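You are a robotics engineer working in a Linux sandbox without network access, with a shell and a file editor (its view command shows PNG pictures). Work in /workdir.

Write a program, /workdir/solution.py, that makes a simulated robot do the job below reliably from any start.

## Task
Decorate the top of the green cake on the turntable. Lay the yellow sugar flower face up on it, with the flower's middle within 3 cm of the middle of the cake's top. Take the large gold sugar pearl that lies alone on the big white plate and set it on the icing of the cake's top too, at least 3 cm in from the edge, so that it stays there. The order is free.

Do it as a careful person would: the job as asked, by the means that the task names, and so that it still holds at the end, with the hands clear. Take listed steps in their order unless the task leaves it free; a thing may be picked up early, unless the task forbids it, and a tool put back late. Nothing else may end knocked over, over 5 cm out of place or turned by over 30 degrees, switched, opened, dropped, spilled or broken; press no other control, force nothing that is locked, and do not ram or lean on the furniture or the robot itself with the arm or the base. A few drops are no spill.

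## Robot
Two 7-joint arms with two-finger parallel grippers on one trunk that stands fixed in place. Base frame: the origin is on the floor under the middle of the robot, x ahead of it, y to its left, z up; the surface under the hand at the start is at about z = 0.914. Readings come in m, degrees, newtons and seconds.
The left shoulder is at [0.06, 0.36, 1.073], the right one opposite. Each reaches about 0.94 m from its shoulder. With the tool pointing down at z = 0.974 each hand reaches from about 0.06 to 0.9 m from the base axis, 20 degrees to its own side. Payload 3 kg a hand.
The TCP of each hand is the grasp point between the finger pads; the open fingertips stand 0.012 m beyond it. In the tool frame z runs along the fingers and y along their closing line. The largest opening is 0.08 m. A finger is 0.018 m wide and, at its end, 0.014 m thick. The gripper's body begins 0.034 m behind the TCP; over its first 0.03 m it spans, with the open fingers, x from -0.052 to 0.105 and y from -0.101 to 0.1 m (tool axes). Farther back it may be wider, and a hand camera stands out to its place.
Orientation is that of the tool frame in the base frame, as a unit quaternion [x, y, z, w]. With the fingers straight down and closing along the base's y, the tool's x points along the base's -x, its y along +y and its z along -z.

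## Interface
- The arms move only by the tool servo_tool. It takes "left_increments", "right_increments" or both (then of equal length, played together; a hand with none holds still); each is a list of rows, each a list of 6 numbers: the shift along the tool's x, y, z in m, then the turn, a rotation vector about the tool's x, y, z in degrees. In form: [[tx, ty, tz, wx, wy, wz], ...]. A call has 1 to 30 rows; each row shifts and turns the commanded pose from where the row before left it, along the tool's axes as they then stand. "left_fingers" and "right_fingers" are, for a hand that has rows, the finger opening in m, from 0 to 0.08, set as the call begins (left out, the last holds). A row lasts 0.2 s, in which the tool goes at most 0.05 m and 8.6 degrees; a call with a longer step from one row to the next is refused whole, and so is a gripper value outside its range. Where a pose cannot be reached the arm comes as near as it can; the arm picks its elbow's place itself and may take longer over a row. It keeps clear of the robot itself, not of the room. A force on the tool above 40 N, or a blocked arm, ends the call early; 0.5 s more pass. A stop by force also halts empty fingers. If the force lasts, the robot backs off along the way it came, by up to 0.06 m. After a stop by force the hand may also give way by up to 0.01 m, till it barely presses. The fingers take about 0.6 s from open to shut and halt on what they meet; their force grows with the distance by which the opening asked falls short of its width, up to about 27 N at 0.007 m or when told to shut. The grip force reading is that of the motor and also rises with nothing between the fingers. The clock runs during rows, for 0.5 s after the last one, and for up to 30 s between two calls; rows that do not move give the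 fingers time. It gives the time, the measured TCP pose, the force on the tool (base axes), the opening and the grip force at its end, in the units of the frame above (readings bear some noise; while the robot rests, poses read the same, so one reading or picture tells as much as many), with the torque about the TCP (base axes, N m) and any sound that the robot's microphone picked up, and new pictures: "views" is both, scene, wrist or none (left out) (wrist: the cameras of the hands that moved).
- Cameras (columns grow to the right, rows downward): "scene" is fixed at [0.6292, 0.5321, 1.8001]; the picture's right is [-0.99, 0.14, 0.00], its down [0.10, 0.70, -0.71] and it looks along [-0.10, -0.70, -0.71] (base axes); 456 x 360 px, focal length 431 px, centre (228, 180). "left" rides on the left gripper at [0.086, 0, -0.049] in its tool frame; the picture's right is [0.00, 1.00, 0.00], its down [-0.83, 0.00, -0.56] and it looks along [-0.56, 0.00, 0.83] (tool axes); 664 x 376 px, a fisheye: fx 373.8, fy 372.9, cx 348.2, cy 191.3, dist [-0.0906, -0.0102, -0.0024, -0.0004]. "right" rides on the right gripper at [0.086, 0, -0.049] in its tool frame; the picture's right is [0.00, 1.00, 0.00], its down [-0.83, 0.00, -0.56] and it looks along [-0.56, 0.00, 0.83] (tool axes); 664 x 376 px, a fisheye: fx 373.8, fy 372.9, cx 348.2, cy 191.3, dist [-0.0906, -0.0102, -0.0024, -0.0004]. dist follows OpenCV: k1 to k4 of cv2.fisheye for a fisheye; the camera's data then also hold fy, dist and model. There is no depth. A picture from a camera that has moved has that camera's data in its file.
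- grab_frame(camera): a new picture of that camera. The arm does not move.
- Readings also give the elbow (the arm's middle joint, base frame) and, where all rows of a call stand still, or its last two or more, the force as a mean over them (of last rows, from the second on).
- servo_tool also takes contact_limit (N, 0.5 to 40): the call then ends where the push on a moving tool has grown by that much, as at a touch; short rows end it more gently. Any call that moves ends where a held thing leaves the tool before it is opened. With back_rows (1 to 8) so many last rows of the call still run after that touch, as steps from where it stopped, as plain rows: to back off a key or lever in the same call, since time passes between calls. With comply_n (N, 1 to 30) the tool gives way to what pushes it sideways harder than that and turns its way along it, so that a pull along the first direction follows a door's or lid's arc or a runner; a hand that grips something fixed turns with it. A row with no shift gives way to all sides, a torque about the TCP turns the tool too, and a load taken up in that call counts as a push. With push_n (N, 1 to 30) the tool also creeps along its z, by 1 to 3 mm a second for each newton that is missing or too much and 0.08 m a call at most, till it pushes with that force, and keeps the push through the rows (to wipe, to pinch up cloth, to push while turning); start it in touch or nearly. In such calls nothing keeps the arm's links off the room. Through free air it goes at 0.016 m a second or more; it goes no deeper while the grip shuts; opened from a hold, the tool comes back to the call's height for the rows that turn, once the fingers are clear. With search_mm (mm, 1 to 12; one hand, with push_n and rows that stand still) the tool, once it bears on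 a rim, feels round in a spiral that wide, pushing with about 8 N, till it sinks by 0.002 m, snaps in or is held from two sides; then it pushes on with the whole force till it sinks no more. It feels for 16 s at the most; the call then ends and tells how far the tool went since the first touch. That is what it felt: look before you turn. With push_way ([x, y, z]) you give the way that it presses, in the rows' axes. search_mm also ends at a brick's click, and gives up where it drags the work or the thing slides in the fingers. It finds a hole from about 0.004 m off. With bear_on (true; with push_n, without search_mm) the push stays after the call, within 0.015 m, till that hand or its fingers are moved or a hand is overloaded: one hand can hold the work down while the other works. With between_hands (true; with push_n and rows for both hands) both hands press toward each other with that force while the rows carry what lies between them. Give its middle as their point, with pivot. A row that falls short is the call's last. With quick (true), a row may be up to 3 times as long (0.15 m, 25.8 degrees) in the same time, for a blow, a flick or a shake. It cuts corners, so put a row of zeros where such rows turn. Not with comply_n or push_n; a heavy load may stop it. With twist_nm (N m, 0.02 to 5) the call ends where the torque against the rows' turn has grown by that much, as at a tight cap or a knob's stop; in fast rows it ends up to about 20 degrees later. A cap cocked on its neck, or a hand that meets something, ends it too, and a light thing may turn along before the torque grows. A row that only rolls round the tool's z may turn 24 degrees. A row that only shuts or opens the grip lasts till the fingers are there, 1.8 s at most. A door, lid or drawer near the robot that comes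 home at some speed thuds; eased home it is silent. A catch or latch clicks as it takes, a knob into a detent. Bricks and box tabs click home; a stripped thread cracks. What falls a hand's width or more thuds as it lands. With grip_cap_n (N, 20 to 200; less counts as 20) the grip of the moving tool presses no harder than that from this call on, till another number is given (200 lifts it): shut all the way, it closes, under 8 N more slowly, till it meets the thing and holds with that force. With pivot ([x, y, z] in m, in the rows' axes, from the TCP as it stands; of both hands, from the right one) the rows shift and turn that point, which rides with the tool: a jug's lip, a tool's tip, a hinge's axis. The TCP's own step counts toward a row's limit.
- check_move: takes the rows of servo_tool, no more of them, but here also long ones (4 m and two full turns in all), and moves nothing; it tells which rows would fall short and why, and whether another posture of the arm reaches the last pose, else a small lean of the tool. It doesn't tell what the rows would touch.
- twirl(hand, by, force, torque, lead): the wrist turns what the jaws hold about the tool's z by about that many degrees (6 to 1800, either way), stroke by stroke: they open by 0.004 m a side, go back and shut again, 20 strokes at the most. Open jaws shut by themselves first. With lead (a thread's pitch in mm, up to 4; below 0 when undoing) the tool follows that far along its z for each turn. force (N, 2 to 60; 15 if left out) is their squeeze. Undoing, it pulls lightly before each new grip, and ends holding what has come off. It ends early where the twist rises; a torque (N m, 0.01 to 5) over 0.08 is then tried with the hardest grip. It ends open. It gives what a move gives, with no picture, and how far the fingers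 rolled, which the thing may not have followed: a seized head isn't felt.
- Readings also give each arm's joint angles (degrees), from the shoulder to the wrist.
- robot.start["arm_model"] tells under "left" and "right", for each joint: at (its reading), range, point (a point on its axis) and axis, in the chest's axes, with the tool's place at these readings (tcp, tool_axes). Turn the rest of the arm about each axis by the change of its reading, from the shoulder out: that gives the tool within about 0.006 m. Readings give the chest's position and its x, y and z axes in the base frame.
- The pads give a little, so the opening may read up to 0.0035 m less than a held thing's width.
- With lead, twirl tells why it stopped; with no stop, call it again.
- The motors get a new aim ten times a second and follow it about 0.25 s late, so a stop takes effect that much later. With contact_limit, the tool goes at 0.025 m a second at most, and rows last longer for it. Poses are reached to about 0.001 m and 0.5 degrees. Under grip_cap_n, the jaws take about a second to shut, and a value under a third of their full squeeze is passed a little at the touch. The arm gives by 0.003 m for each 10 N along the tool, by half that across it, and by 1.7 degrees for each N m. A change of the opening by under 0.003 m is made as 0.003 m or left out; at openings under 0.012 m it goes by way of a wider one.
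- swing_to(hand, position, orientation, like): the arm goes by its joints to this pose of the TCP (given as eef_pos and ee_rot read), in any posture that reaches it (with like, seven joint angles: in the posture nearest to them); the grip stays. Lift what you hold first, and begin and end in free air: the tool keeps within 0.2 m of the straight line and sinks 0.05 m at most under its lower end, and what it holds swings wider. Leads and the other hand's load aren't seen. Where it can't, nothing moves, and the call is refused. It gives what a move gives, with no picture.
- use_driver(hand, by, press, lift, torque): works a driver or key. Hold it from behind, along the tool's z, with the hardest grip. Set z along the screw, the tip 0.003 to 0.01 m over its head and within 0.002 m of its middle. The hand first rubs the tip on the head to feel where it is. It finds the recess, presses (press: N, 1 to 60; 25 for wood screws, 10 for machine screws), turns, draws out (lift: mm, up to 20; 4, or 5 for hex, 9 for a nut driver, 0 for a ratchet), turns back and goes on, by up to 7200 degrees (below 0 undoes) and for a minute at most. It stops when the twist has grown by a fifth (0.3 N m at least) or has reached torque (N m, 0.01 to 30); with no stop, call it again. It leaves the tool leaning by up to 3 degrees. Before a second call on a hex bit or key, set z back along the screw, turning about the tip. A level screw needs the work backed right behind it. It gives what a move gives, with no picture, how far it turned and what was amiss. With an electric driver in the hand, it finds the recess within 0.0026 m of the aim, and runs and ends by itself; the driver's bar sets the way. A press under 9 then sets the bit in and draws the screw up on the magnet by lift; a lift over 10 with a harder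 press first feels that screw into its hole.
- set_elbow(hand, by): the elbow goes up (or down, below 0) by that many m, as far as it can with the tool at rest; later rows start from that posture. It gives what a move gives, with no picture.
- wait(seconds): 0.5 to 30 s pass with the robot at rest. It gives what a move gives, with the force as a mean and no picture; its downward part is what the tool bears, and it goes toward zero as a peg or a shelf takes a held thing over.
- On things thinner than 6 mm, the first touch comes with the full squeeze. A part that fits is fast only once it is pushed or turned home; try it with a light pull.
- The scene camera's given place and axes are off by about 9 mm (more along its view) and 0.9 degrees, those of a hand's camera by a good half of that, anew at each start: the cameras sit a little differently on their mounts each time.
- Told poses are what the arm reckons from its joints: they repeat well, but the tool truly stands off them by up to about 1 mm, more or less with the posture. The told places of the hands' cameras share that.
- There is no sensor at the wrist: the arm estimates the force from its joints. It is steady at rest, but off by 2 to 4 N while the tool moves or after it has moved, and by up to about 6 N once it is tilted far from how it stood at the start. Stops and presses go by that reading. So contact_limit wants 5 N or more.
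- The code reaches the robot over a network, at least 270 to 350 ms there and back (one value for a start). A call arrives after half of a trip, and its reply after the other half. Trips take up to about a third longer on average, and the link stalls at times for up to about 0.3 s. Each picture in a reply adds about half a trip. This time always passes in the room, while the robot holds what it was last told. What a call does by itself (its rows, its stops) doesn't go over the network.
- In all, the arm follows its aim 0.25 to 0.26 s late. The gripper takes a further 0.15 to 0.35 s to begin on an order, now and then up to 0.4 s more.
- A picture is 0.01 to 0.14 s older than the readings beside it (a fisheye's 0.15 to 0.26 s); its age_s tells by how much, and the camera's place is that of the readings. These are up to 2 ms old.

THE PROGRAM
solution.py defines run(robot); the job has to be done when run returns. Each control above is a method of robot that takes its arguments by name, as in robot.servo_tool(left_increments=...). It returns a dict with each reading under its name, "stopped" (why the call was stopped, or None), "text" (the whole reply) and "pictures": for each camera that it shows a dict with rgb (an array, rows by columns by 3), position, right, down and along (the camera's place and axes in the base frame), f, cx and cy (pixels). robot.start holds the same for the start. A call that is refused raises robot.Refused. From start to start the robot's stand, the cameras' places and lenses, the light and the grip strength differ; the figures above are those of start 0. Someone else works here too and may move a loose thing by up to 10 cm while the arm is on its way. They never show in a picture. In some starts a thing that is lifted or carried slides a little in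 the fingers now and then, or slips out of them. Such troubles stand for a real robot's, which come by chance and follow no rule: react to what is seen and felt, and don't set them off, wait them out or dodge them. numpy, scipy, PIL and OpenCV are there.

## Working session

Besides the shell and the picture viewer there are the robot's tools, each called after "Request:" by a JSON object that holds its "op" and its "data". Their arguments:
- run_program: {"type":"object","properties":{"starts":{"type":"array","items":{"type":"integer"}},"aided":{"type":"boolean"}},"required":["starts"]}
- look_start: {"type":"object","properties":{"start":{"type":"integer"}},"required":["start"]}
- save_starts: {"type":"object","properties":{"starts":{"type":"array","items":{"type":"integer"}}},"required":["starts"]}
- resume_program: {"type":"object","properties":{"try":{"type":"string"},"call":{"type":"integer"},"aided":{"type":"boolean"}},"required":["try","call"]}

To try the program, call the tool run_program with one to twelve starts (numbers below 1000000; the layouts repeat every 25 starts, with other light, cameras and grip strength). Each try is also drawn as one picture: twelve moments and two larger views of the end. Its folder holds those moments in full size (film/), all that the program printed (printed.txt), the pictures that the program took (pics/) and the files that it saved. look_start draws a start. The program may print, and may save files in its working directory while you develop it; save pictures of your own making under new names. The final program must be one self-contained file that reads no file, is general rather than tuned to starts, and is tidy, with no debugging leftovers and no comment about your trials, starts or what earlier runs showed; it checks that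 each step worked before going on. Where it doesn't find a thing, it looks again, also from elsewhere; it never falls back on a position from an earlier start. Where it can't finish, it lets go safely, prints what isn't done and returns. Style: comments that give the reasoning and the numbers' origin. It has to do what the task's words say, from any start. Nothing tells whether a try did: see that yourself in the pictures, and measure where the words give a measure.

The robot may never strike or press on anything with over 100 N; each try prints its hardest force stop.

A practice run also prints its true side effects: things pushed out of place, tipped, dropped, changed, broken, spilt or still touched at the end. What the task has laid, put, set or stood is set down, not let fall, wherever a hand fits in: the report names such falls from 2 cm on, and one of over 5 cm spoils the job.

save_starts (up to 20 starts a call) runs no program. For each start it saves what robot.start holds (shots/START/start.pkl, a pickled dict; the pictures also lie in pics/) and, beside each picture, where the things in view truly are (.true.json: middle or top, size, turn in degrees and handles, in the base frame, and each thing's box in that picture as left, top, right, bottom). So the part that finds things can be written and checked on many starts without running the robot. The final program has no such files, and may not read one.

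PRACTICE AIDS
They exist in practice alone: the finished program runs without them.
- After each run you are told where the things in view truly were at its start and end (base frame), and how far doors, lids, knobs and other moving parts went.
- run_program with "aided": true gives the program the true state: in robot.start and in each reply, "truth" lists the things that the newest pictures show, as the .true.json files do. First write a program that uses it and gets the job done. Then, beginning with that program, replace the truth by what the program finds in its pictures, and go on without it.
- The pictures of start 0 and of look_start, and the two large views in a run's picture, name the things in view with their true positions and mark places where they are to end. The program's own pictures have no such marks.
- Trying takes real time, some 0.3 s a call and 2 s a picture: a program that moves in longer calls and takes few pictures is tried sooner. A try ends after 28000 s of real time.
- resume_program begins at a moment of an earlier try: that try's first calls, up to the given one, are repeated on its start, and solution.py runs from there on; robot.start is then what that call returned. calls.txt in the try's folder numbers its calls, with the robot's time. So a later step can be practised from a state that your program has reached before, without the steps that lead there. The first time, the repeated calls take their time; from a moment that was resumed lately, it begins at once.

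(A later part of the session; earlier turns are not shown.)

```bash
cd /workdir && cat dev/p1_head.py dev/p2_see.py
```

```text
"""Lay the yellow sugar flower and the large gold pearl on top of the green cake.

The right hand does the work, guided by its own camera. The left one stands aside, unless the
flower lies face down and has to be turned over.
1. The camera's seat on the hand is calibrated from several views of the pearl.
2. The cake's middle, radius and height are fitted to its outline.
3. Each decoration is found, pinched, carried in under the wall cupboard with the hand leaning
   back, lowered until the icing is felt, let go, and then measured where it lies.
After any setback the hands are freed, and the step begins again with a new look.
Lengths are in m and angles in degrees, in the base frame unless a comment says otherwise.
"""
from dataclasses import dataclass

import cv2
import numpy as np
from scipy import ndimage
from scipy.optimize import least_squares
from scipy.spatial.transform import Rotation

# From the robot's description.
COUNTER_Z = 0.914
SHOULDERS = {"left": (0.06, 0.36), "right": (0.06, -0.36)}
CAMERA_SEAT = np.array([0.086, 0.0, -0.049])                     # tool frame
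CAMERA_AXES = Rotation.from_euler("y", -34.1, degrees=True).as_matrix() @ np.array(
    [[0.0, -1.0, 0.0], [1.0, 0.0, 0.0], [0.0, 0.0, 1.0]])         # columns: right, down, along
HEEL = np.array([0.009, 0.0, 0.012])   # tool frame: the fingertip's lowest edge when leaning back
UP = np.array([0.0, 0.0, 1.0])

# The cake's surroundings, measured in pictures against the middle of its top.
PLATTER_TOP = -0.154       # the turntable's platter
PLATTER_OVERHANG = 0.058   # beyond the cake's side; the cake is not quite centred on it
CUPBOARD_FRONT = -0.016    # along x: the wall cupboard's doors reach past the cake's middle
CUPBOARD_BOTTOM = 0.187
HANDLES_FRONT = -0.06      # its handles stand out farther, ...
HANDLES_BOTTOM = 0.205
HANDLES_SIDE = -0.13       # ... from this far to the right of the cake's middle on

# Radius and height of what else stands near enough to meet the hand, measured likewise.
TURNTABLE_FOOT = (0.095, 0.03)
PAINT_BOWL = (0.05, 0.046)
PAINT = (0.033, 0.021)     # the orange paint's surface in that bowl


@dataclass(frozen=True)
class Decoration:
    name: str
    radius: float
    height: float
    seen_height: float    # of its visible outline, over what it lies on
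    first_squeeze: float  # the first finger opening to ask for, ...
    squeeze_step: float   # ... and how much less each next time
    pick_lean: float
    place_lean: float


# Sizes as measured. The jaws press with 20 N once the opening asked is 1 mm under a thing's width.
# The pearl bears that and sugar petals do not, so the flower, which the pads touch at 0.0317, is
# closed on from within that millimetre. At the place leans the wrist clears the cupboard by about
# 0.025. The pick leans come as near to them as keeps the hand's camera over a plate's rim (0.02
# high), so that the flower arrives almost level.
FLOWER = Decoration("flower", 0.016, 0.008, 0.006, 0.0312, 0.00015, 20.0, 27.0)
PEARL = Decoration("pearl", 0.007, 0.014, 0.007, 0.011, 0.001, 14.0, 19.0)
FACE_DOWN_HEIGHT = 0.002   # the flower is cupped: upside down, its outline lies this low


class Setback(Exception):
    """A step did not work out; looking again and starting over may mend it."""


class NoRoom(Setback):
    """The hand does not fit in, or reach, where it should go."""


def norm(vector):
    return np.linalg.norm(vector, axis=-1)


def unit(vector):
    return vector / np.linalg.norm(vector, axis=-1, keepdims=True)


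def heading(yaw):
    return np.array([np.cos(np.radians(yaw)), np.sin(np.radians(yaw)), 0.0])


def bearing(point, side="right"):
    """The yaw at which an arm points at a place."""
    x, y = point[:2] - SHOULDERS[side]
    return np.degrees(np.arctan2(y, x))


def attitude(yaw, lean):
    """Tool axes with the closing line level and the fingers tipped forward by `lean`."""
    return Rotation.from_euler("ZY", [yaw, 180.0 - lean], degrees=True).as_matrix()


def viewpoint(target, distance, yaw, lean, right=0.0, down=0.0):
    """Tool pose that shows `target` at these angles off the picture's centre."""
    axes = attitude(yaw, lean)
    sight = unit(np.array([np.tan(np.radians(right)), np.tan(np.radians(down)), 1.0]))
    return target - axes @ (distance * CAMERA_AXES @ sight + CAMERA_SEAT), axes


def meeting_point(origins, rays):
    """The point nearest to all rays, and its greatest distance from any of them."""
    across = [np.eye(3) - np.outer(ray, ray) for ray in rays]
    point = np.linalg.solve(sum(across), sum(a @ o for a, o in zip(across, origins)))
    return point, max(norm(a @ (point - o)) for a, o in zip(across, origins))


# ---------------------------------------------------------------- seeing

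def white_of(picture):
    """A camera's colour cast: most of what it sees at the start is white counter and wall."""
    pixels = picture["rgb"].reshape(-1, 3).astype(np.float32)
    pixels = pixels[(pixels.min(axis=1) > 50) & (pixels.max(axis=1) < 248)]
    return np.median(pixels / pixels.mean(axis=1, keepdims=True), axis=0)


class View:
    """One picture, white-balanced, with its camera's geometry.

    `seat_error` is the camera's offset on its mount: a shift and a rotation vector, in its axes.
    """

    def __init__(self, picture, white, seat_error=(0.0,) * 6):
        self.centre = np.array([picture["cx"], picture["cy"]])
        self.focal = np.array([picture["f"], picture.get("fy", picture["f"])])
        self.fisheye = picture["dist"] if picture.get("model") == "fisheye" else None
        self.told_origin = np.array(picture["position"], float)
        self.told_axes = np.column_stack([picture[k] for k in ("right", "down", "along")])
        self.origin = self.told_origin + self.told_axes @ seat_error[:3]
        self.axes = self.told_axes @ Rotation.from_rotvec(seat_error[3:]).as_matrix()
        rgb = cv2.GaussianBlur(picture["rgb"].astype(np.float32) / white, (0, 0), 0.7)
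        red, green, blue = cv2.split(rgb)
        # Colour ratios do not change with shade; the 12 keeps the grain of dark pixels out.
        # Flower and pearl: warmth about 0.5, greenness -0.15. Icing: 0.3 and +0.18. White: 0, 0.
        self.light = (red + green) / 2
        self.warmth = (self.light - blue) / (self.light + 12)
        self.greenness = (green - red) / (green + 12)

    def _bent(self, angle):
        return angle * np.polyval([*self.fisheye[::-1], 1.0], angle ** 2)

    def pixels(self, points):
        local = (points - self.origin) @ self.axes
        off_axis = np.maximum(norm(local[..., :2]), 1e-9)
        angle = np.minimum(np.arctan2(off_axis, local[..., 2]), 1.4)
        radius = np.tan(angle) if self.fisheye is None else self._bent(angle)
        return self.centre + self.focal * local[..., :2] * (radius / off_axis)[..., None]

    def rays(self, pixels):
        flat = (pixels - self.centre) / self.focal
        radius = np.maximum(norm(flat), 1e-9)
        angles = np.linspace(0.0, 1.4, 500)
        angle = np.interp(radius, np.tan(angles) if self.fisheye is None else self._bent(angles),
                          angles)
        sideways = flat * (np.sin(angle) / radius)[..., None]
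        return np.concatenate([sideways, np.cos(angle)[..., None]], axis=-1) @ self.axes.T

    def on_level(self, rays, z):
        return self.origin + rays * ((z - self.origin[2]) / rays[..., 2])[..., None]

    def sample(self, image, points):
        """The image's values at a grid of points in space; NaN outside the picture."""
        return cv2.remap(image, self.pixels(points).astype(np.float32), None, cv2.INTER_LINEAR,
                         borderValue=np.nan)

    def inside(self, pixels, margin):
        size = np.array(self.light.shape[::-1])
        return np.all((pixels >= margin) & (pixels < size - margin), axis=-1)

    def gold(self):
        """Yellow or gold, as against icing (greener) and orange paint or pink (redder)."""
        return (self.warmth > 0.17) & (self.greenness > -0.45) & (self.greenness < 0.06)

    def patches(self, mask):
        """The rows, columns and rays of each patch of six pixels or more in a mask."""
        labels, _ = ndimage.label(mask)
        for index, box in enumerate(ndimage.find_objects(labels), 1):
            rows, columns = np.nonzero(ndimage.binary_fill_holes(labels[box] == index))
            if len(rows) >= 6:
                rows, columns = rows + box[0].start, columns + box[1].start
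                yield rows, columns, self.rays(np.column_stack([columns, rows]))

    def cake_outline(self):
        """Pixels along the edge of the largest green patch, or None if there is no large one."""
        green = ((self.greenness > 0.07) & (self.warmth > 0.1)).astype(np.uint8)
        green = cv2.morphologyEx(green, cv2.MORPH_OPEN, np.ones((5, 5), np.uint8))
        contours, _ = cv2.findContours(green, cv2.RETR_EXTERNAL, cv2.CHAIN_APPROX_NONE)
        largest = max(contours, key=cv2.contourArea, default=None)
        if largest is None or cv2.contourArea(largest) < 1500:   # 0.2 wide at 2 m; no sponge is
            return None
        return largest[:, 0].astype(float)


@dataclass
class Cake:
    top: np.ndarray      # the middle of its top
    radius: float

    def support(self, view, ray):
        """Height of what a ray lands on: the cake's top, the platter or the counter."""
        for z, radius in ((self.top[2], self.radius),
                          (self.top[2] + PLATTER_TOP, self.radius + PLATTER_OVERHANG)):
            if view.origin[2] > z and self.off_middle(view.on_level(ray, z)) < radius:
                return z
        return COUNTER_Z

    def off_middle(self, point):
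        return norm(point[..., :2] - self.top[:2])

    def carries(self, point):
        return self.off_middle(point) < self.radius and point[2] > self.top[2] - 0.02


def cake_tangents(view):
    """Outward normals of planes through a hand's camera that graze the cake's sides or top rim."""
    outline = view.cake_outline()
    if outline is None:
        return np.empty((0, 3))
    rays = view.rays(outline)
    # The fingers hide what lies over 17 degrees down the picture; 3 are spare for the mount.
    local = rays @ view.axes
    down = np.degrees(np.arctan2(local[:, 1], local[:, 2]))
    framed = view.inside(outline, 4)

    # Seen from the camera's level, upright planes are the left and right bounds of the outline.
    ahead = unit(rays.mean(axis=0) * [1, 1, 0])
    side = np.cross(ahead, UP)
    angles = np.radians(np.linspace(0, 180, 61))
    outward = np.outer(np.cos(angles), side) + np.outer(np.sin(angles), UP)
    extent = (rays / (rays @ ahead)[:, None]) @ outward.T
    touch = extent.argmax(axis=0)
    usable = framed[touch] & (down[touch] < 14)
    usable[[0, -1]] = framed[touch[[0, -1]]]   # any bit of an upright side will do for these
    return unit(outward - extent.max(axis=0)[:, None] * ahead)[usable]


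def fit_cake(views, known=None):
    """The upright cylinder that all tangent planes touch; of a `known` one only the place.

    Returns None if the pictures do not show enough of the cake, or nothing of that shape.
    """
    normals = [cake_tangents(view) for view in views]
    offsets = np.concatenate([n @ view.origin for n, view in zip(normals, views)])
    normals = np.vstack(normals)
    system = np.column_stack([normals, norm(normals[:, :2])])      # times (x, y, z, radius)
    if known:
        offsets = offsets - system[:, 2:] @ [known.top[2], known.radius]
        system = system[:, :2]
    if len(system) < system.shape[1] or np.linalg.svd(system, compute_uv=False)[-1] < 0.25:
        return None
    fit = least_squares(lambda p: system @ p - offsets,
                        np.linalg.lstsq(system, offsets, rcond=None)[0],
                        loss="soft_l1", f_scale=0.001)
    if np.median(np.abs(fit.fun)) > 0.002:
        return None
    x, y, z, radius = [*fit.x, known.top[2], known.radius] if known else fit.x
    return Cake(np.array([x, y, z]), radius)


def half_axes(rays, distance):
    """A patch's short and long radius: for a disc, twice the standard deviation of its points."""
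    return 2 * distance * np.sqrt(np.maximum(np.linalg.eigvalsh(np.cov(rays.T))[1:], 1e-12))


def find_bowl(view):
    """Where the paint bowl stands, told by its paint (warmth 0.54, greenness -0.5), or None."""
    for _, _, rays in view.patches((view.warmth > 0.35) & (view.greenness < -0.38)):
        ray = unit(rays.mean(axis=0))
        if ray[2] < -0.5:
            place = view.on_level(ray, COUNTER_Z + PAINT[1])
            short, long = half_axes(rays, norm(place - view.origin)) / PAINT[0]
            if 0.85 < long < 1.2 and short > 0.45:
                return place
    return None


def spot(view, thing, cake):
    """Places where the picture may show the decoration, the likeliest first."""
    found = []
    for rows, columns, rays in view.patches(view.gold()):
        ray = unit(rays.mean(axis=0))
        if ray[2] > -0.25:
            continue
        place = view.on_level(ray, cake.support(view, ray) + thing.seen_height)
        # Farther off, the arm does not reach, or jars and dishes stand in the way.
        if norm(place[:2] - SHOULDERS["right"]) > 0.9 or abs(place[1] - cake.top[1]) > 0.45:
            continue
        short, long = half_axes(rays, norm(place - view.origin)) / thing.radius
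        # The flower looks flatter from the side; blur swells or wears down a far pearl.
        if thing is FLOWER:
            fits = 0.75 < long < 1.3 and short > 0.55 * -ray[2] \
                and np.median(view.warmth[rows, columns]) > 0.36
        else:
            fits = 0.55 < long < 1.4 and short > 0.6 * long
        if fits and np.median(view.greenness[rows, columns]) > -0.25:   # a paint stain has -0.3
            crowding = neighbours(view, place, thing.radius).mean()
            found.append((abs(np.log(long)) + 3 * crowding, place))
    return [place for _, place in sorted(found, key=lambda entry: entry[0])]


def shows_gold(view, place, thing):
    """Whether much of the decoration is seen at a place close to the camera."""
    rays = view.rays(np.argwhere(view.gold())[:, ::-1])
    there = norm(np.cross(rays, place - view.origin)) < thing.radius + 0.004
    area = there.sum() * (norm(place - view.origin) / view.focal[0]) ** 2
    return area > 0.3 * 2 * thing.radius * thing.height   # of its side view


def polar_grid(centre, first, second, radii, count=90):
    angles = np.linspace(0, 2 * np.pi, count, endpoint=False)
    spokes = np.outer(np.cos(angles), first) + np.outer(np.sin(angles), second)
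    return angles, centre + spokes[:, None, :] * radii[None, :, None]


def neighbours(view, place, radius):
    """For every 10 degrees of yaw round a thing, whether something else lies within 0.03."""
    _, ring = polar_grid(place, heading(0), heading(90), np.linspace(0.007, 0.03, 8) + radius, 36)
    light, warmth = np.log(view.sample(view.light, ring) + 12), view.sample(view.warmth, ring)
    unseen = np.isnan(light).any(axis=1)
    if unseen.sum() > 24:
        return np.ones(36, bool)
    # Shadows fade by under 12 % in one such step of 3 mm; the edges of things are sharper.
    return (np.abs(warmth - np.nanmedian(warmth)) > 0.1).any(axis=1) \
        | (np.abs(np.diff(light, axis=1)) > 0.12).any(axis=1)


def edge_radii(view, grid, radii):
    """Along each spoke of a polar grid, the last place that differs in colour from the ground."""
    colour = np.dstack([view.sample(view.warmth, grid), view.sample(view.greenness, grid)])
    if np.isnan(colour[:, :len(radii) * 3 // 4]).any():
        return None
    contrast = np.nan_to_num(norm(colour - np.nanmedian(colour[:, -6:], axis=(0, 1))))
    level = max(np.median(contrast[:, :len(radii) // 3]) / 2, 0.08)
    patches, _ = ndimage.label(contrast > level)
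    joined = np.isin(patches, patches[:, :len(radii) // 4]) & (patches > 0)
    last = np.minimum(len(radii) - 1 - joined[:, ::-1].argmax(axis=1), len(radii) - 2)
    inner, outer = (contrast[np.arange(len(last)), last + step] for step in (0, 1))
    share = np.clip((inner - level) / np.maximum(inner - outer, 1e-6), 0, 1)
    return radii[last] + share * (radii[1] - radii[0])


@dataclass
class Sighting:
    view: View
    place: np.ndarray        # on the line of sight, at the assumed height
    radius: float            # as it looks at that distance
    petal_yaw: float = 0.0   # the direction of one of the flower's five petals

    @property
    def ray(self):
        return unit(self.place - self.view.origin)


def measure(view, thing, place):
    """Fit the outline of a decoration near `place`; None if it has not the right shape."""
    radii = np.linspace(0.0, 1.8 * thing.radius, 48)
    for _ in range(3):
        if thing is FLOWER:          # its outline lies level, a ball's faces the camera
            first, second = heading(0), heading(90)
        else:
            first = unit(np.cross(place - view.origin, view.axes[:, 1]))
            second = unit(np.cross(place - view.origin, first))
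        angles, grid = polar_grid(place, first, second, radii)
        edge = edge_radii(view, grid, radii)
        if edge is None:
            return None
        waves = np.column_stack([np.ones_like(angles)] + [
            wave(order * angles) for order in ((1, 5) if thing is FLOWER else (1,))
            for wave in (np.cos, np.sin)])
        fit = least_squares(lambda p: (waves @ p - edge) / thing.radius,
                            np.linalg.lstsq(waves, edge, rcond=None)[0],
                            loss="cauchy", f_scale=0.06, x_scale=0.001)
        middle = place + fit.x[1] * first + fit.x[2] * second
        place = view.on_level(unit(middle - view.origin), place[2])
    if np.median(np.abs(fit.fun)) > 0.1 or not 0.7 < fit.x[0] / thing.radius < 1.25:
        return None
    petal_yaw = np.degrees(np.arctan2(fit.x[4], fit.x[3])) / 5 if thing is FLOWER else 0.0
    return Sighting(view, place, fit.x[0], petal_yaw)


def face_up(sighting):
    return True


def fit_seat(sightings):
    """The camera's offset on its mount that makes all sightings of one ball meet in a point.

    Returns the offset, the point and the greatest distance of a line of sight from it.
    """
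    local = [s.ray @ s.view.axes for s in sightings]

    def misses(values):
        turn = Rotation.from_rotvec(values[3:6])
        return np.array([
            np.cross((values[6:] - s.view.told_origin) @ s.view.told_axes - values[:3],
                     turn.apply(ray)) for s, ray in zip(sightings, local)])

    # A line of sight is good to about 0.3 mm; the mount to 5 mm and 0.5 degrees, as described.
    usual = np.array([0.005] * 3 + [np.radians(0.5)] * 3)
    fit = least_squares(lambda v: np.r_[misses(v).ravel() / 0.0003, v[:6] / usual],
                        np.r_[np.zeros(6), sightings[0].place], x_scale=0.005)
    return fit.x[:6], fit.x[6:], norm(misses(fit.x)).max()
```

```bash
cd /workdir && cat dev/p3_move.py
```

```text
# ---------------------------------------------------------------- moving

def hand_points():
    """Points on the hand and wrist (tool frame), from the description and a side view."""
    def box(xs, ys, zs):
        spans = [np.linspace(a, b, int((b - a) / 0.015) + 2) for a, b in (xs, ys, zs)]
        return np.stack(np.meshgrid(*spans), axis=-1).reshape(-1, 3)

    wrist = [0.046 * heading(a) - z * UP for a in range(0, 360, 20)
             for z in np.linspace(0.1, 0.29, 12)]
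    return np.vstack([
        box((-0.009, 0.009), (-0.04, 0.04), (-0.034, -0.005)),    # fingers; the tips may touch
        box((-0.028, 0.028), (-0.102, 0.102), (-0.1, -0.036)),    # body
        box((-0.052, -0.03), (-0.04, 0.04), (-0.078, -0.04)),     # box on its front
        box((-0.04, 0.04), (-0.092, -0.04), (-0.155, -0.1)),      # bulge of the last link
        [[x, y, z] for y in (-0.012, 0.012)                       # corners of the camera
         for x, z in ((0.095, -0.044), (0.106, -0.064), (0.072, -0.058), (0.086, -0.079))],
        wrist])


HAND = hand_points()
STILL = [0.0] * 6


def outside(*excesses):
    """Distance from a block, given by how far a point exceeds each of its bounds."""
    excesses = np.stack(excesses, axis=-1)
    return norm(np.maximum(excesses, 0)) + np.minimum(excesses.max(axis=-1), 0)


def clearance(cake, bowl, position, axes):
    """The hand's least distance from cake, turntable, wall cupboard, counter and paint bowl."""
    points = HAND @ axes.T + position
    x, y, z = (points - cake.top).T
    beyond, height = np.hypot(x, y) - cake.radius, points[:, 2] - COUNTER_Z
    gaps = [outside(beyond, z, PLATTER_TOP - z),
            outside(beyond - PLATTER_OVERHANG, z - PLATTER_TOP, PLATTER_TOP - 0.025 - z),
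            outside(np.hypot(x, y) - TURNTABLE_FOOT[0], height - TURNTABLE_FOOT[1]),
            outside(CUPBOARD_FRONT - x, CUPBOARD_BOTTOM - z),
            outside(HANDLES_FRONT - x, HANDLES_BOTTOM - z, y - HANDLES_SIDE),
            height]
    if bowl is not None:
        gaps.append(outside(norm((points - bowl)[:, :2]) - PAINT_BOWL[0], height - PAINT_BOWL[1]))
    return np.min(gaps)


def between(start, end, share):
    """The pose a share of the straight way from one pose to another."""
    turn = Rotation.from_matrix(start[1].T @ end[1]).as_rotvec()
    return (start[0] + share * (end[0] - start[0]),
            start[1] @ Rotation.from_rotvec(share * turn).as_matrix())


@dataclass
class Load:
    """A decoration in the fingers."""
    thing: Decoration
    middle: np.ndarray    # tool frame
    up: np.ndarray        # tool frame: the side that lay on top
    squeeze: float        # N
    refuge: tuple         # a free spot on which to put it back, and the tool's axes for that

    def resting_position(self, spot, axes):
        """The TCP's place when the decoration's lowest point meets a surface at `spot`."""
        low = self.thing.height / 2
        if self.thing is FLOWER:
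            low += self.thing.radius * norm(np.cross(axes @ self.up, UP))
        return spot + low * UP - axes @ self.middle


class Arm:
    """Straight moves of one hand, and its latest readings."""

    def __init__(self, robot, side):
        self.robot, self.side = robot, side
        self.reply = robot.start
        self.load = None

    def read(self, name):
        return self.reply[f"{self.side}_{name}"]

    @property
    def position(self):
        return np.array(self.read("eef_pos"))

    @property
    def axes(self):
        return Rotation.from_quat(self.read("ee_rot")).as_matrix()

    def _rows(self, position, axes, shares):
        """Rows that go these shares of the way from the present pose to the given one."""
        turn = Rotation.from_matrix(self.axes.T @ axes).as_rotvec()
        shift = self.axes.T @ (position - self.position)
        done = np.cumsum(shares) - shares
        return [np.r_[Rotation.from_rotvec(-turn * before).apply(shift * share),
                      np.degrees(turn) * share].tolist() for before, share in zip(done, shares)]

    def _play(self, rows, opening=None, **options):
        options[f"{self.side}_increments"] = rows
        if opening is not None:
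            options[f"{self.side}_fingers"] = float(opening)
        self.reply = self.robot.servo_tool(**options)

    def reaches(self, position, axes):
        rows = self._rows(position, axes, np.full(8, 1 / 8))
        reply = self.robot.check_move(**{f"{self.side}_increments": rows})
        return "fall short" not in reply["text"]

    def move(self, position, axes=None, speed=0.22, opening=None):
        """Go straight to a pose, at most `speed` m and 40 degrees a second, easing in and out."""
        axes = self.axes if axes is None else axes
        angle = np.degrees(Rotation.from_matrix(self.axes.T @ axes).magnitude())
        seconds = max(norm(position - self.position) / speed, angle / 40)
        count = max(int(np.ceil(seconds / 0.2)), 1)
        shares = np.ones(count) if count < 3 else np.r_[0.5, np.ones(count - 1), 0.5]
        rows = self._rows(position, axes, shares / shares.sum())
        for first in range(0, len(rows), 30):
            self._play(rows[first:first + 30], opening)
            if self.reply["stopped"]:
                raise Setback(f"a move was cut short ({self.reply['stopped']})")
            # Empty fingers read up to 0.4 N, so only a clear squeeze can be seen to go.
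            if self.load and self.load.squeeze > 2.5 and self.read("grasp_force") < 0.8:
                raise Setback(f"the grip on the {self.load.thing.name} has gone")
        if norm(position - self.position) > 0.01:
            raise Setback("the arm fell short of a pose")

    def approach(self, position, axes):
        """Go the last few cm at 0.02 a second, or until something is met. Returns what is left."""
        count = int(norm(position - self.position) / 0.004) + 1
        self._play(self._rows(position, axes, np.full(count, 1 / count)), contact_limit=5)
        return norm(position - self.position)

    def nudge(self, rise, opening=None):
        """A tiny step up or down, then rest. Returns the upward force, steady only at rest."""
        self._play([[*(self.axes.T @ UP * rise).tolist(), 0.0, 0.0, 0.0], STILL], opening)
        return self.read("ft_force")[2]

    def touch_down(self, position, axes, leeway):
        """Sink until a surface is felt, due with the TCP at `position`, give or take `leeway`.

        Steps of 0.7 mm add up to 2 N each, by the arm's give, and the readings scatter by 0.5 N.
        So the touch ends at about 3 N, well under the 7 N that dent the cake, and is then eased.
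        """
        left = self.approach(position + (leeway + 0.002) * UP, axes)
        if left > 0.006:
            raise Setback("the hand met something on its way down")
        if self.reply["stopped"]:
            self.nudge(0.004)
        forces = []
        while len(forces) < 3 or (push := forces[-1] - np.median(forces[-7:-1])) < 1.8:
            if self.position[2] < position[2] - leeway - 0.003 or len(forces) > 40:
                raise Setback("no surface was felt where it was due")
            forces.append(self.nudge(-0.0007))
        note("touch", round(1000 * (self.position[2] - position[2]), 1), forces)
        self.nudge(0.0002 + 0.0003 * push)

    def pinch(self, thing):
        """Close just far enough to hold the thing. Returns the squeeze; 0 if nothing is met.

        The jaws make no change under 3 mm, so each narrower opening is come to from a wider one.
        A light touch that three openings have not made firmer has to do: more might crush.
        """
        touches = 0
        for step in range(round(0.003 / thing.squeeze_step) + 1):
            opening = thing.first_squeeze - step * thing.squeeze_step
            for asked in (opening + 0.0035, opening, None)[step == 0:]:
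                self._play([STILL], asked)
            squeeze = self.read("grasp_force")
            touches += squeeze > 0.7
            if squeeze > 2.5 or touches == 3:
                return squeeze
        return 0.0

    def let_go(self, opening):
        self.load = None
        self.nudge(0.0007, opening)   # so that the fingertips do not scrape
        self._play([STILL])
```

```bash
cd /workdir && cat dev/p4_job.py
```

```text
# ---------------------------------------------------------------- the job

def grasp_pose(spot, yaw, lean):
    """The fingertips' lowest edge on the surface, 4 mm short of a thing that lies at `spot`.

    That is the deepest hold there is on such low things, with the pads across their middle.
    """
    axes = attitude(yaw, lean)
    return spot - 0.004 * heading(yaw) - axes @ HEEL, axes


def opening_for(thing):
    """Room for a thing that lies up to 0.01 off."""
    return 2 * thing.radius + 0.02


class Decorator:
    def __init__(self, robot):
        self.robot = robot
        self.left, self.right = Arm(robot, "left"), Arm(robot, "right")
        self.whites = {name: white_of(p) for name, p in robot.start["pictures"].items()}
        self.seat_errors = {name: np.zeros(6) for name in self.whites}
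        self.cake = None
        self.bowl = None
        self.last_seen = {}       # decoration -> where it was last seen, or lost
        self.free_spot = None     # where the flower first lay on the counter
        self.failed_grasps = []   # (spot, yaw)

    # Getting about

    def room(self, position, axes):
        return clearance(self.cake, self.bowl, position, axes)

    def go(self, arm, position, axes, opening=None):
        """Travel to a pose: straight if that is clear, else by way of the room before the cake."""
        def drawn_back(pose):
            x, y, z = pose[0]
            return np.array([min(x, self.cake.top[0] - 0.27), y, max(z, COUNTER_Z + 0.09)]), pose[1]

        start, end = (arm.position, arm.axes), (position, axes)
        wanted = min(0.025, self.room(*start) - 0.003, self.room(*end) - 0.003)
        for stops in ([], [drawn_back(start)], [drawn_back(end)],
                      [drawn_back(start), drawn_back(end)]):
            route = [start, *stops, end]
            if all(self.room(*between(a, b, share)) > wanted
                   for a, b in zip(route, route[1:]) for share in np.linspace(0, 1, 25)):
                for pose in route[1:]:
                    arm.move(*pose, speed=0.15 if arm.load else 0.22, opening=opening)
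                return
        raise NoRoom("there is no clear way past the cake")

    def back_off(self, arm, distance):
        """Draw the hand back along its fingers, as far as that keeps it off everything."""
        wanted = min(0.015, self.room(arm.position, arm.axes) - 0.002)
        for share in (1.0, 0.6, 0.3):
            position = arm.position - share * distance * arm.axes[:, 2]
            if self.room(position, arm.axes) > wanted:
                arm.move(position, speed=max(distance, 0.04))
                return

    def stand_aside(self, arm):
        """High up before its own shoulder, where the other arm does not pass."""
        outward = 1 if arm is self.left else -1
        pose = np.array([0.33, 0.47 * outward, 1.36]), attitude(-20 * outward, 0)
        if norm(pose[0] - arm.position) > 0.02:
            self.go(arm, *pose)

    def look(self, camera="right"):
        picture = self.robot.grab_frame(camera=camera)["pictures"][camera]
        return View(picture, self.whites[camera], self.seat_errors[camera])

    def look_at(self, target, distance, yaw, lean, right=0.0, down=0.0):
        """A picture from this viewpoint, or from the nearest to it that has room for the hand."""
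        for farther in (0.0, 0.04, 0.08, 0.15):
            for turn, tip in ((0, 0), (0, 12), (-25, 0), (-25, 12), (-45, 12), (25, 12), (-25, 25)):
                pose = viewpoint(target, distance + farther, yaw + turn, lean + tip, right, down)
                if self.room(*pose) > 0.025 and self.right.reaches(*pose):
                    self.go(self.right, *pose)
                    return self.look()
        raise NoRoom("there is no room for a look")

    def view_cake(self):
        """The whole top, from as steeply as the cupboard lets the hand."""
        return self.look_at(self.cake.top, 0.27, 0, 22)

    # Finding things

    def locate_cake(self):
        """A first idea of the cake, good to 0.03, from where the cameras see most green."""
        views = [View(p, self.whites[name]) for name, p in self.robot.start["pictures"].items()]
        for yaw in (0, 35, -35, None):
            seen = [(view.origin, unit(view.rays(outline).mean(axis=0))) for view in views
                    if (outline := view.cake_outline()) is not None]
            if len(seen) > 1:
                middle, miss = meeting_point(*zip(*seen))
                if miss < 0.06:
                    self.cake = Cake(middle + 0.09 * UP, 0.1)   # what shows is mostly its side
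                    return
            if yaw is not None:
                self.right.move(self.right.position, attitude(yaw, 30))
                views = [self.look(name) for name in self.whites]
        raise Setback("the cake is not to be seen")

    def measure_cake(self):
        """One view from the level of its top gives the height, one from above the distance."""
        views = [self.look_at(self.cake.top, 0.29, 0, 48, 0, 5), self.view_cake()]
        cake = fit_cake(views)
        if cake is None:
            views.append(self.look_at(self.cake.top, 0.36, 20, 35))
            cake = fit_cake(views)
        if cake is None or not 0.06 < cake.radius < 0.15:
            raise Setback("the cake's outline is not clear")
        self.cake = cake
        note("cake", self.cake)

    def wide_views(self, thing):
        """Ever more views in which to search: where it last was, the counter, the cake's top."""
        last = self.last_seen.get(thing)
        x, y, _ = self.cake.top
        if last is not None and self.cake.carries(last):
            yield self.view_cake()
        # A view from 0.4 takes in about 0.7 by 0.35 of the counter.
        middles = [(x - 0.27, y + 0.15, 0), (x - 0.27, y - 0.2, 0), (x - 0.27, y + 0.35, 0),
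                   (x - 0.02, y + 0.25, 15), (x - 0.02, y - 0.25, 15), (x - 0.08, y, 30)]
        if last is not None and last[0] < x - 0.15:
            middles.insert(0, (*last[:2], 0))
        for *middle, lean in middles:
            try:
                view = self.look_at(np.array([*middle, COUNTER_Z]), 0.4, 0, lean, 0, -5)
            except NoRoom:
                continue
            bowl = find_bowl(view)
            self.bowl = self.bowl if bowl is None else bowl
            note("bowl", bowl)
            yield view
        yield self.view_cake()
        yield self.look("left")
        yield self.look("scene")

    def sight(self, view, thing, expected, within):
        """The decoration's outline, if the picture shows it that near to the expected place."""
        for place in spot(view, thing, self.cake):
            if norm((place - expected)[:2]) < within + 0.015:
                if abs(place[2] - expected[2]) < 0.02:
                    place = view.on_level(unit(place - view.origin), expected[2])
                sighting = measure(view, thing, place)
                if sighting:
                    self.last_seen[thing] = sighting.place
                    return sighting
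        return None

    def inspect(self, thing, place):
        """A close sighting at or near a place, or None; it may have been moved by 0.1 since."""
        for _ in range(3):
            on_cake = self.cake.carries(place)
            try:
                view = self.view_cake() if on_cake else self.look_at(place, 0.2, bearing(place), 0)
            except NoRoom:
                return None
            sighting = self.sight(view, thing, place, 0.12)
            if sighting is None or on_cake or norm(sighting.place - place) < 0.04:
                return sighting
            place = sighting.place
        return None

    def find(self, thing):
        """A close sighting of the decoration; one that is hemmed in is one of a dishful."""
        tried = []
        for view in self.wide_views(thing):
            for place in spot(view, thing, self.cake)[:2]:
                if thing is FLOWER and self.free_spot is None:
                    self.free_spot = np.array([*place[:2], COUNTER_Z])
                if any(norm(place - other) < 0.015 for other in tried) \
                        or neighbours(view, place, thing.radius).mean() > 0.8:
                    continue
                tried.append(place)
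                sighting = self.inspect(thing, place)
                if sighting:
                    return sighting
        raise Setback(f"the {thing.name} is not to be seen")

    def calibrate(self):
        """Find how the camera sits on the hand; a ball's middle is the same from all sides."""
        sightings = [self.find(PEARL)]
        place = sightings[0].place
        for distance, turn, lean, right, down in ((0.15, 45, 18, -25, 0), (0.14, 0, -10, 0, -15),
                                                  (0.15, -55, 18, 25, 0), (0.22, -20, 28, 0, -15)):
            view = self.look_at(place, distance, bearing(place) + turn, lean, right, down)
            sightings.append(self.sight(view, PEARL, place, 0.03))
            if sightings[-1] is None:
                raise Setback("the pearl is no longer where it was")
        seat_error, self.last_seen[PEARL], miss = fit_seat(sightings)
        note("seat", seat_error[:3] * 1000, np.degrees(seat_error[3:]), self.last_seen[PEARL], miss)
        if miss > 0.001:
            raise Setback("the views of the pearl do not agree")
        self.seat_errors["right"] = seat_error

    # Picking and placing

    def best_grasp(self, arm, spot, options):
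        """Of (cost, yaw, lean) options, the cheapest with room for the hand on its way in."""
        roomy = []
        for cost, yaw, lean in options:
            position, axes = grasp_pose(spot, yaw, lean)
            room = min(self.room(position - back * axes[:, 2], axes) for back in (0, 0.02, 0.04))
            if room > 0.004:
                roomy.append((cost + max(0.015 - room, 0) / 0.0015, yaw, lean))
        for _, yaw, lean in sorted(roomy)[:8]:
            if arm.reaches(*grasp_pose(spot, yaw, lean)):
                return yaw, lean
        raise NoRoom("the hand cannot get at the place")

    def grasp_options(self, thing, sighting):
        """Yaws and leans for a pick; the less usual or the more in the way, the costlier."""
        on_cake = self.cake.carries(sighting.place)
        usual_yaw = 0.0 if on_cake else bearing(sighting.place) - 10
        usual_lean = thing.place_lean if on_cake else thing.pick_lean
        turns = 18.0 * np.arange(-5, 6)
        if thing is FLOWER:   # one petal against one pad and two against the other cannot twist
            turns = (sighting.petal_yaw - 90 - usual_yaw + 18) % 36 - 18 + 36 * np.arange(-3, 4)
        blocked = neighbours(sighting.view, sighting.place, thing.radius)
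        for turn in turns:
            yaw = usual_yaw + turn
            under_fingers = (round(yaw / 10) + np.array([8, 9, 10, 26, 27, 28])) % 36
            failures = sum(norm((spot - sighting.place)[:2]) < 0.02 and abs(tried - yaw) < 10
                           for spot, tried in self.failed_grasps)
            for tip in (0, -7, -14, 6, 15, 25):
                yield (abs(turn) / 30 + abs(tip) / 5 + blocked[under_fingers].sum() + 3 * failures,
                       yaw, usual_lean + tip)

    def pick(self, thing, far):
        """Take up the decoration that a close view showed. Returns whether it lay face up."""
        arm = self.right
        spot = far.place - thing.seen_height * UP
        yaw, lean = self.best_grasp(arm, spot, self.grasp_options(thing, far))
        position, axes = grasp_pose(spot, yaw, lean)
        self.go(arm, position - 0.04 * axes[:, 2], axes, opening_for(thing))

        # A second line of sight gives its height, and shows whether it has been moved.
        near = self.sight(self.look(), thing, far.place, 0.012)
        if near is None:
            raise Setback(f"the {thing.name} is no longer where it was")
        place, miss = meeting_point([far.view.origin, near.view.origin], [far.ray, near.ray])
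        note(thing.name, "far", far.place, round(far.radius, 4), "near", near.place, round(near.radius, 4), "tri", place, round(miss, 4), "yaw", round(yaw), lean)
        if self.cake.carries(far.place):   # there both are seen from much the same side
            place = near.place
        elif miss > 0.002 or not -0.008 < place[2] - far.place[2] < 0.025:
            raise Setback(f"the views of the {thing.name} do not agree")
        upright = thing is PEARL or face_up(near)
        spot = place - (thing.seen_height if upright else FACE_DOWN_HEIGHT) * UP

        self.failed_grasps.append((spot, yaw))
        arm.touch_down(*grasp_pose(spot, yaw, lean), leeway=0.003)
        spot[2] = (arm.position + arm.axes @ HEEL)[2]
        middle = spot + thing.height / 2 * UP
        squeeze = shows_gold(self.look(), middle, thing) and arm.pinch(thing)
        if not squeeze:
            raise Setback(f"the fingers missed the {thing.name}")
        self.failed_grasps.pop()
        arm.load = Load(thing, arm.axes.T @ (middle - arm.position), arm.axes.T @ UP, squeeze,
                        (spot, axes))
        self.back_off(arm, 0.06)
        return upright

    def holds(self, arm, view):
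        """Whether the picture from a hand's own camera shows its load between the fingers."""
        return shows_gold(view, arm.position + arm.axes @ arm.load.middle, arm.load.thing)

    def lay_down(self, arm, spot, axes):
        """Lower the load from just over a spot until it bears, let go and draw the hand away."""
        thing = arm.load.thing
        arm.touch_down(arm.load.resting_position(spot, axes), axes, leeway=0.006)
        arm.let_go(2 * thing.radius + 0.012)
        self.last_seen[thing] = spot + thing.seen_height * UP
        self.back_off(arm, 0.025 if self.cake.carries(spot) else 0.06)

    def put_back(self, arm):
        spot, axes = arm.load.refuge
        position = arm.load.resting_position(spot, axes)
        self.go(arm, position + 0.03 * UP, axes)
        self.lay_down(arm, spot, axes)

    def turn_over(self):
        """Hand the face-down flower to the left hand, which lays it down face up.

        The hands meet tip to tip before the chest, 0.2 over the counter so that their bodies
        clear it, with their closing lines crossed so that the fingers pass each other.
        """
        giver, taker, load = self.right, self.left, self.right.load
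        meeting = np.array([self.cake.top[0] - 0.36, 0.0, COUNTER_Z + 0.2])
        quarter = Rotation.from_euler("x", 90, degrees=True).as_matrix()   # down to the left
        lean = np.degrees(np.arctan2(-load.up[0], -load.up[2]))
        giving, taking = quarter @ attitude(0, lean), quarter.T @ attitude(-90, 0)
        # The taking fingers end 1 mm past the flower's back.
        middle = (HEEL[2] - FLOWER.height / 2 - 0.001) * UP
        position = meeting - taking @ middle
        spot = self.free_spot
        yaw, _ = self.best_grasp(taker, spot, [(abs(turn) / 30, bearing(spot, "left") + turn, 0)
                                               for turn in range(-75, 76, 15)])

        self.go(giver, np.array([*meeting[:2] - [0, 0.08], meeting[2]]), giver.axes)
        self.go(giver, meeting - giving @ load.middle, giving)
        self.go(taker, position - 0.14 * taking[:, 2], taking, opening_for(FLOWER))
        taker.move(position - 0.03 * taking[:, 2], taking, speed=0.1)
        self.look("left"); self.look("right")
        if not self.holds(giver, self.look()) or taker.approach(position, taking) > 0.002:
            raise Setback("the hands did not meet over the flower")
        self.look("left"); self.look("right")
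        squeeze = taker.pinch(FLOWER)
        if not squeeze:
            raise Setback("the left hand missed the flower")
        taker.load = Load(FLOWER, middle, -UP, squeeze, (spot, attitude(yaw, 0)))
        giver.let_go(opening_for(FLOWER))
        self.back_off(giver, 0.1)
        self.stand_aside(giver)
        self.go(taker, meeting, attitude(yaw, 0))
        self.put_back(taker)
        self.go(taker, meeting, taker.axes)
        self.stand_aside(taker)

    def goal(self, thing):
        """The spot on the icing for a decoration.

        Each is put toward the front, by about half of what the task allows for the flower and
        0.05 in from the edge for the pearl, as the wrist gains room under the cupboard by that.
        """
        if thing is FLOWER:
            return self.cake.top - 0.013 * heading(0)
        spots = [self.cake.top + (self.cake.radius - 0.05) * heading(yaw)
                 for yaw in (200, 160, 225, 135)]
        flower = self.last_seen.get(FLOWER, np.zeros(3))
        return max(spots, key=lambda spot: min(norm(spot - flower), 0.036))   # room for fingers

    def carry_to_cake(self):
        """Rise on the spot, so that a fall ends near where it lay; then cross to the cake."""
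        arm, thing = self.right, self.right.load.thing
        axes = attitude(0, thing.place_lean)
        height = max(arm.position[2], self.cake.top[2] + 0.02)
        self.go(arm, np.array([*arm.position[:2], height]), arm.axes)
        for _ in range(3):
            self.go(arm, self.cake.top + [-0.2, 0, 0.04], axes)
            view = self.look()
            if not self.holds(arm, view):
                raise Setback(f"the {thing.name} is not between the fingers")
            # With the fingers in the picture this fit is good to 0.007 only: it tells of a move.
            cake = fit_cake([view], self.cake)
            note("recheck", cake)
            if cake is None or self.cake.off_middle(cake.top) < 0.015:
                break
            self.cake = cake
        spot = self.goal(thing)
        arm.move(arm.load.resting_position(spot, axes) + 0.018 * UP, axes, speed=0.08)
        self.lay_down(arm, spot, axes)

    def in_place(self, thing, sighting):
        """Whether a sighting meets the task, with 0.006 to spare for the camera's error."""
        if sighting is None or not self.cake.carries(sighting.place):
            return False
        off = self.cake.off_middle(sighting.place)
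        note("in_place", thing.name, sighting.place, round(off, 4), round(sighting.radius, 4))
        if thing is FLOWER:
            return off < 0.03 - 0.006 and face_up(sighting)
        return off < self.cake.radius - 0.03 - 0.006

    def on_cake(self, view, thing):
        return self.sight(view, thing, self.cake.top + thing.seen_height * UP, self.cake.radius)

    def bring(self, thing):
        sighting = self.find(thing)
        if self.in_place(thing, sighting):
            return
        if not self.pick(thing, sighting):
            self.turn_over()
            raise Setback("the flower lay face down and has been turned over")
        self.carry_to_cake()
        if not self.in_place(thing, self.on_cake(self.view_cake(), thing)):
            raise Setback(f"the {thing.name} does not lie as it should")

    # Keeping at it

    def free_hands(self):
        """Empty both hands without dropping anything, and get the left one out of the way."""
        for arm in (self.left, self.right):
            if arm.load and not self.holds(arm, self.look(arm.side)):
                self.last_seen[arm.load.thing], arm.load = arm.position, None
                self.robot.wait(seconds=3)   # for it to come to rest
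        busy = [arm for arm in (self.left, self.right) if arm.load]
        for arm in (self.left, self.right):
            if not arm.load and (arm is self.right or arm.position[1] < 0.4):
                arm.let_go(max(arm.read("width"), 0.04))
                self.back_off(arm, 0.05)
                if busy or arm is self.left:
                    self.stand_aside(arm)
        for arm in busy:
            self.put_back(arm)
        self.stand_aside(self.left)

    def persist(self, step, *arguments, attempts=4):
        """Repeat a step until it works. Returns whether it did."""
        for attempt in range(attempts + 1):
            try:
                if attempt and self.cake:
                    self.free_hands()
                if attempt < attempts:
                    step(*arguments)
                    return True
            except (Setback, self.robot.Refused) as setback:
                print(f"Setback: {setback}.")
        return False

    def decorate(self):
        """Returns the decorations that are not in their places at the end."""
        undone = [FLOWER, PEARL]
        if not (self.persist(self.locate_cake, attempts=1)
                and self.persist(self.stand_aside, self.left)
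                and self.persist(self.calibrate) and self.persist(self.measure_cake)):
            return undone

        def check():
            self.robot.wait(seconds=2)   # a pearl that rolls will have moved by then
            view = self.view_cake()
            undone[:] = [t for t in (FLOWER, PEARL) if not self.in_place(t, self.on_cake(view, t))]

        for attempts in (6, 2):          # the second round mends what the first has disturbed
            for thing in undone:
                self.persist(self.bring, thing, attempts=attempts)
            self.persist(check)
        self.persist(self.stand_aside, self.right)
        return undone


def run(robot):
    undone = Decorator(robot).decorate()
    for thing in undone:
        print(f"Not done: the {thing.name} is not in its place on the cake.")
    if not undone:
        print("Done: the flower and the pearl lie on the cake.")
```

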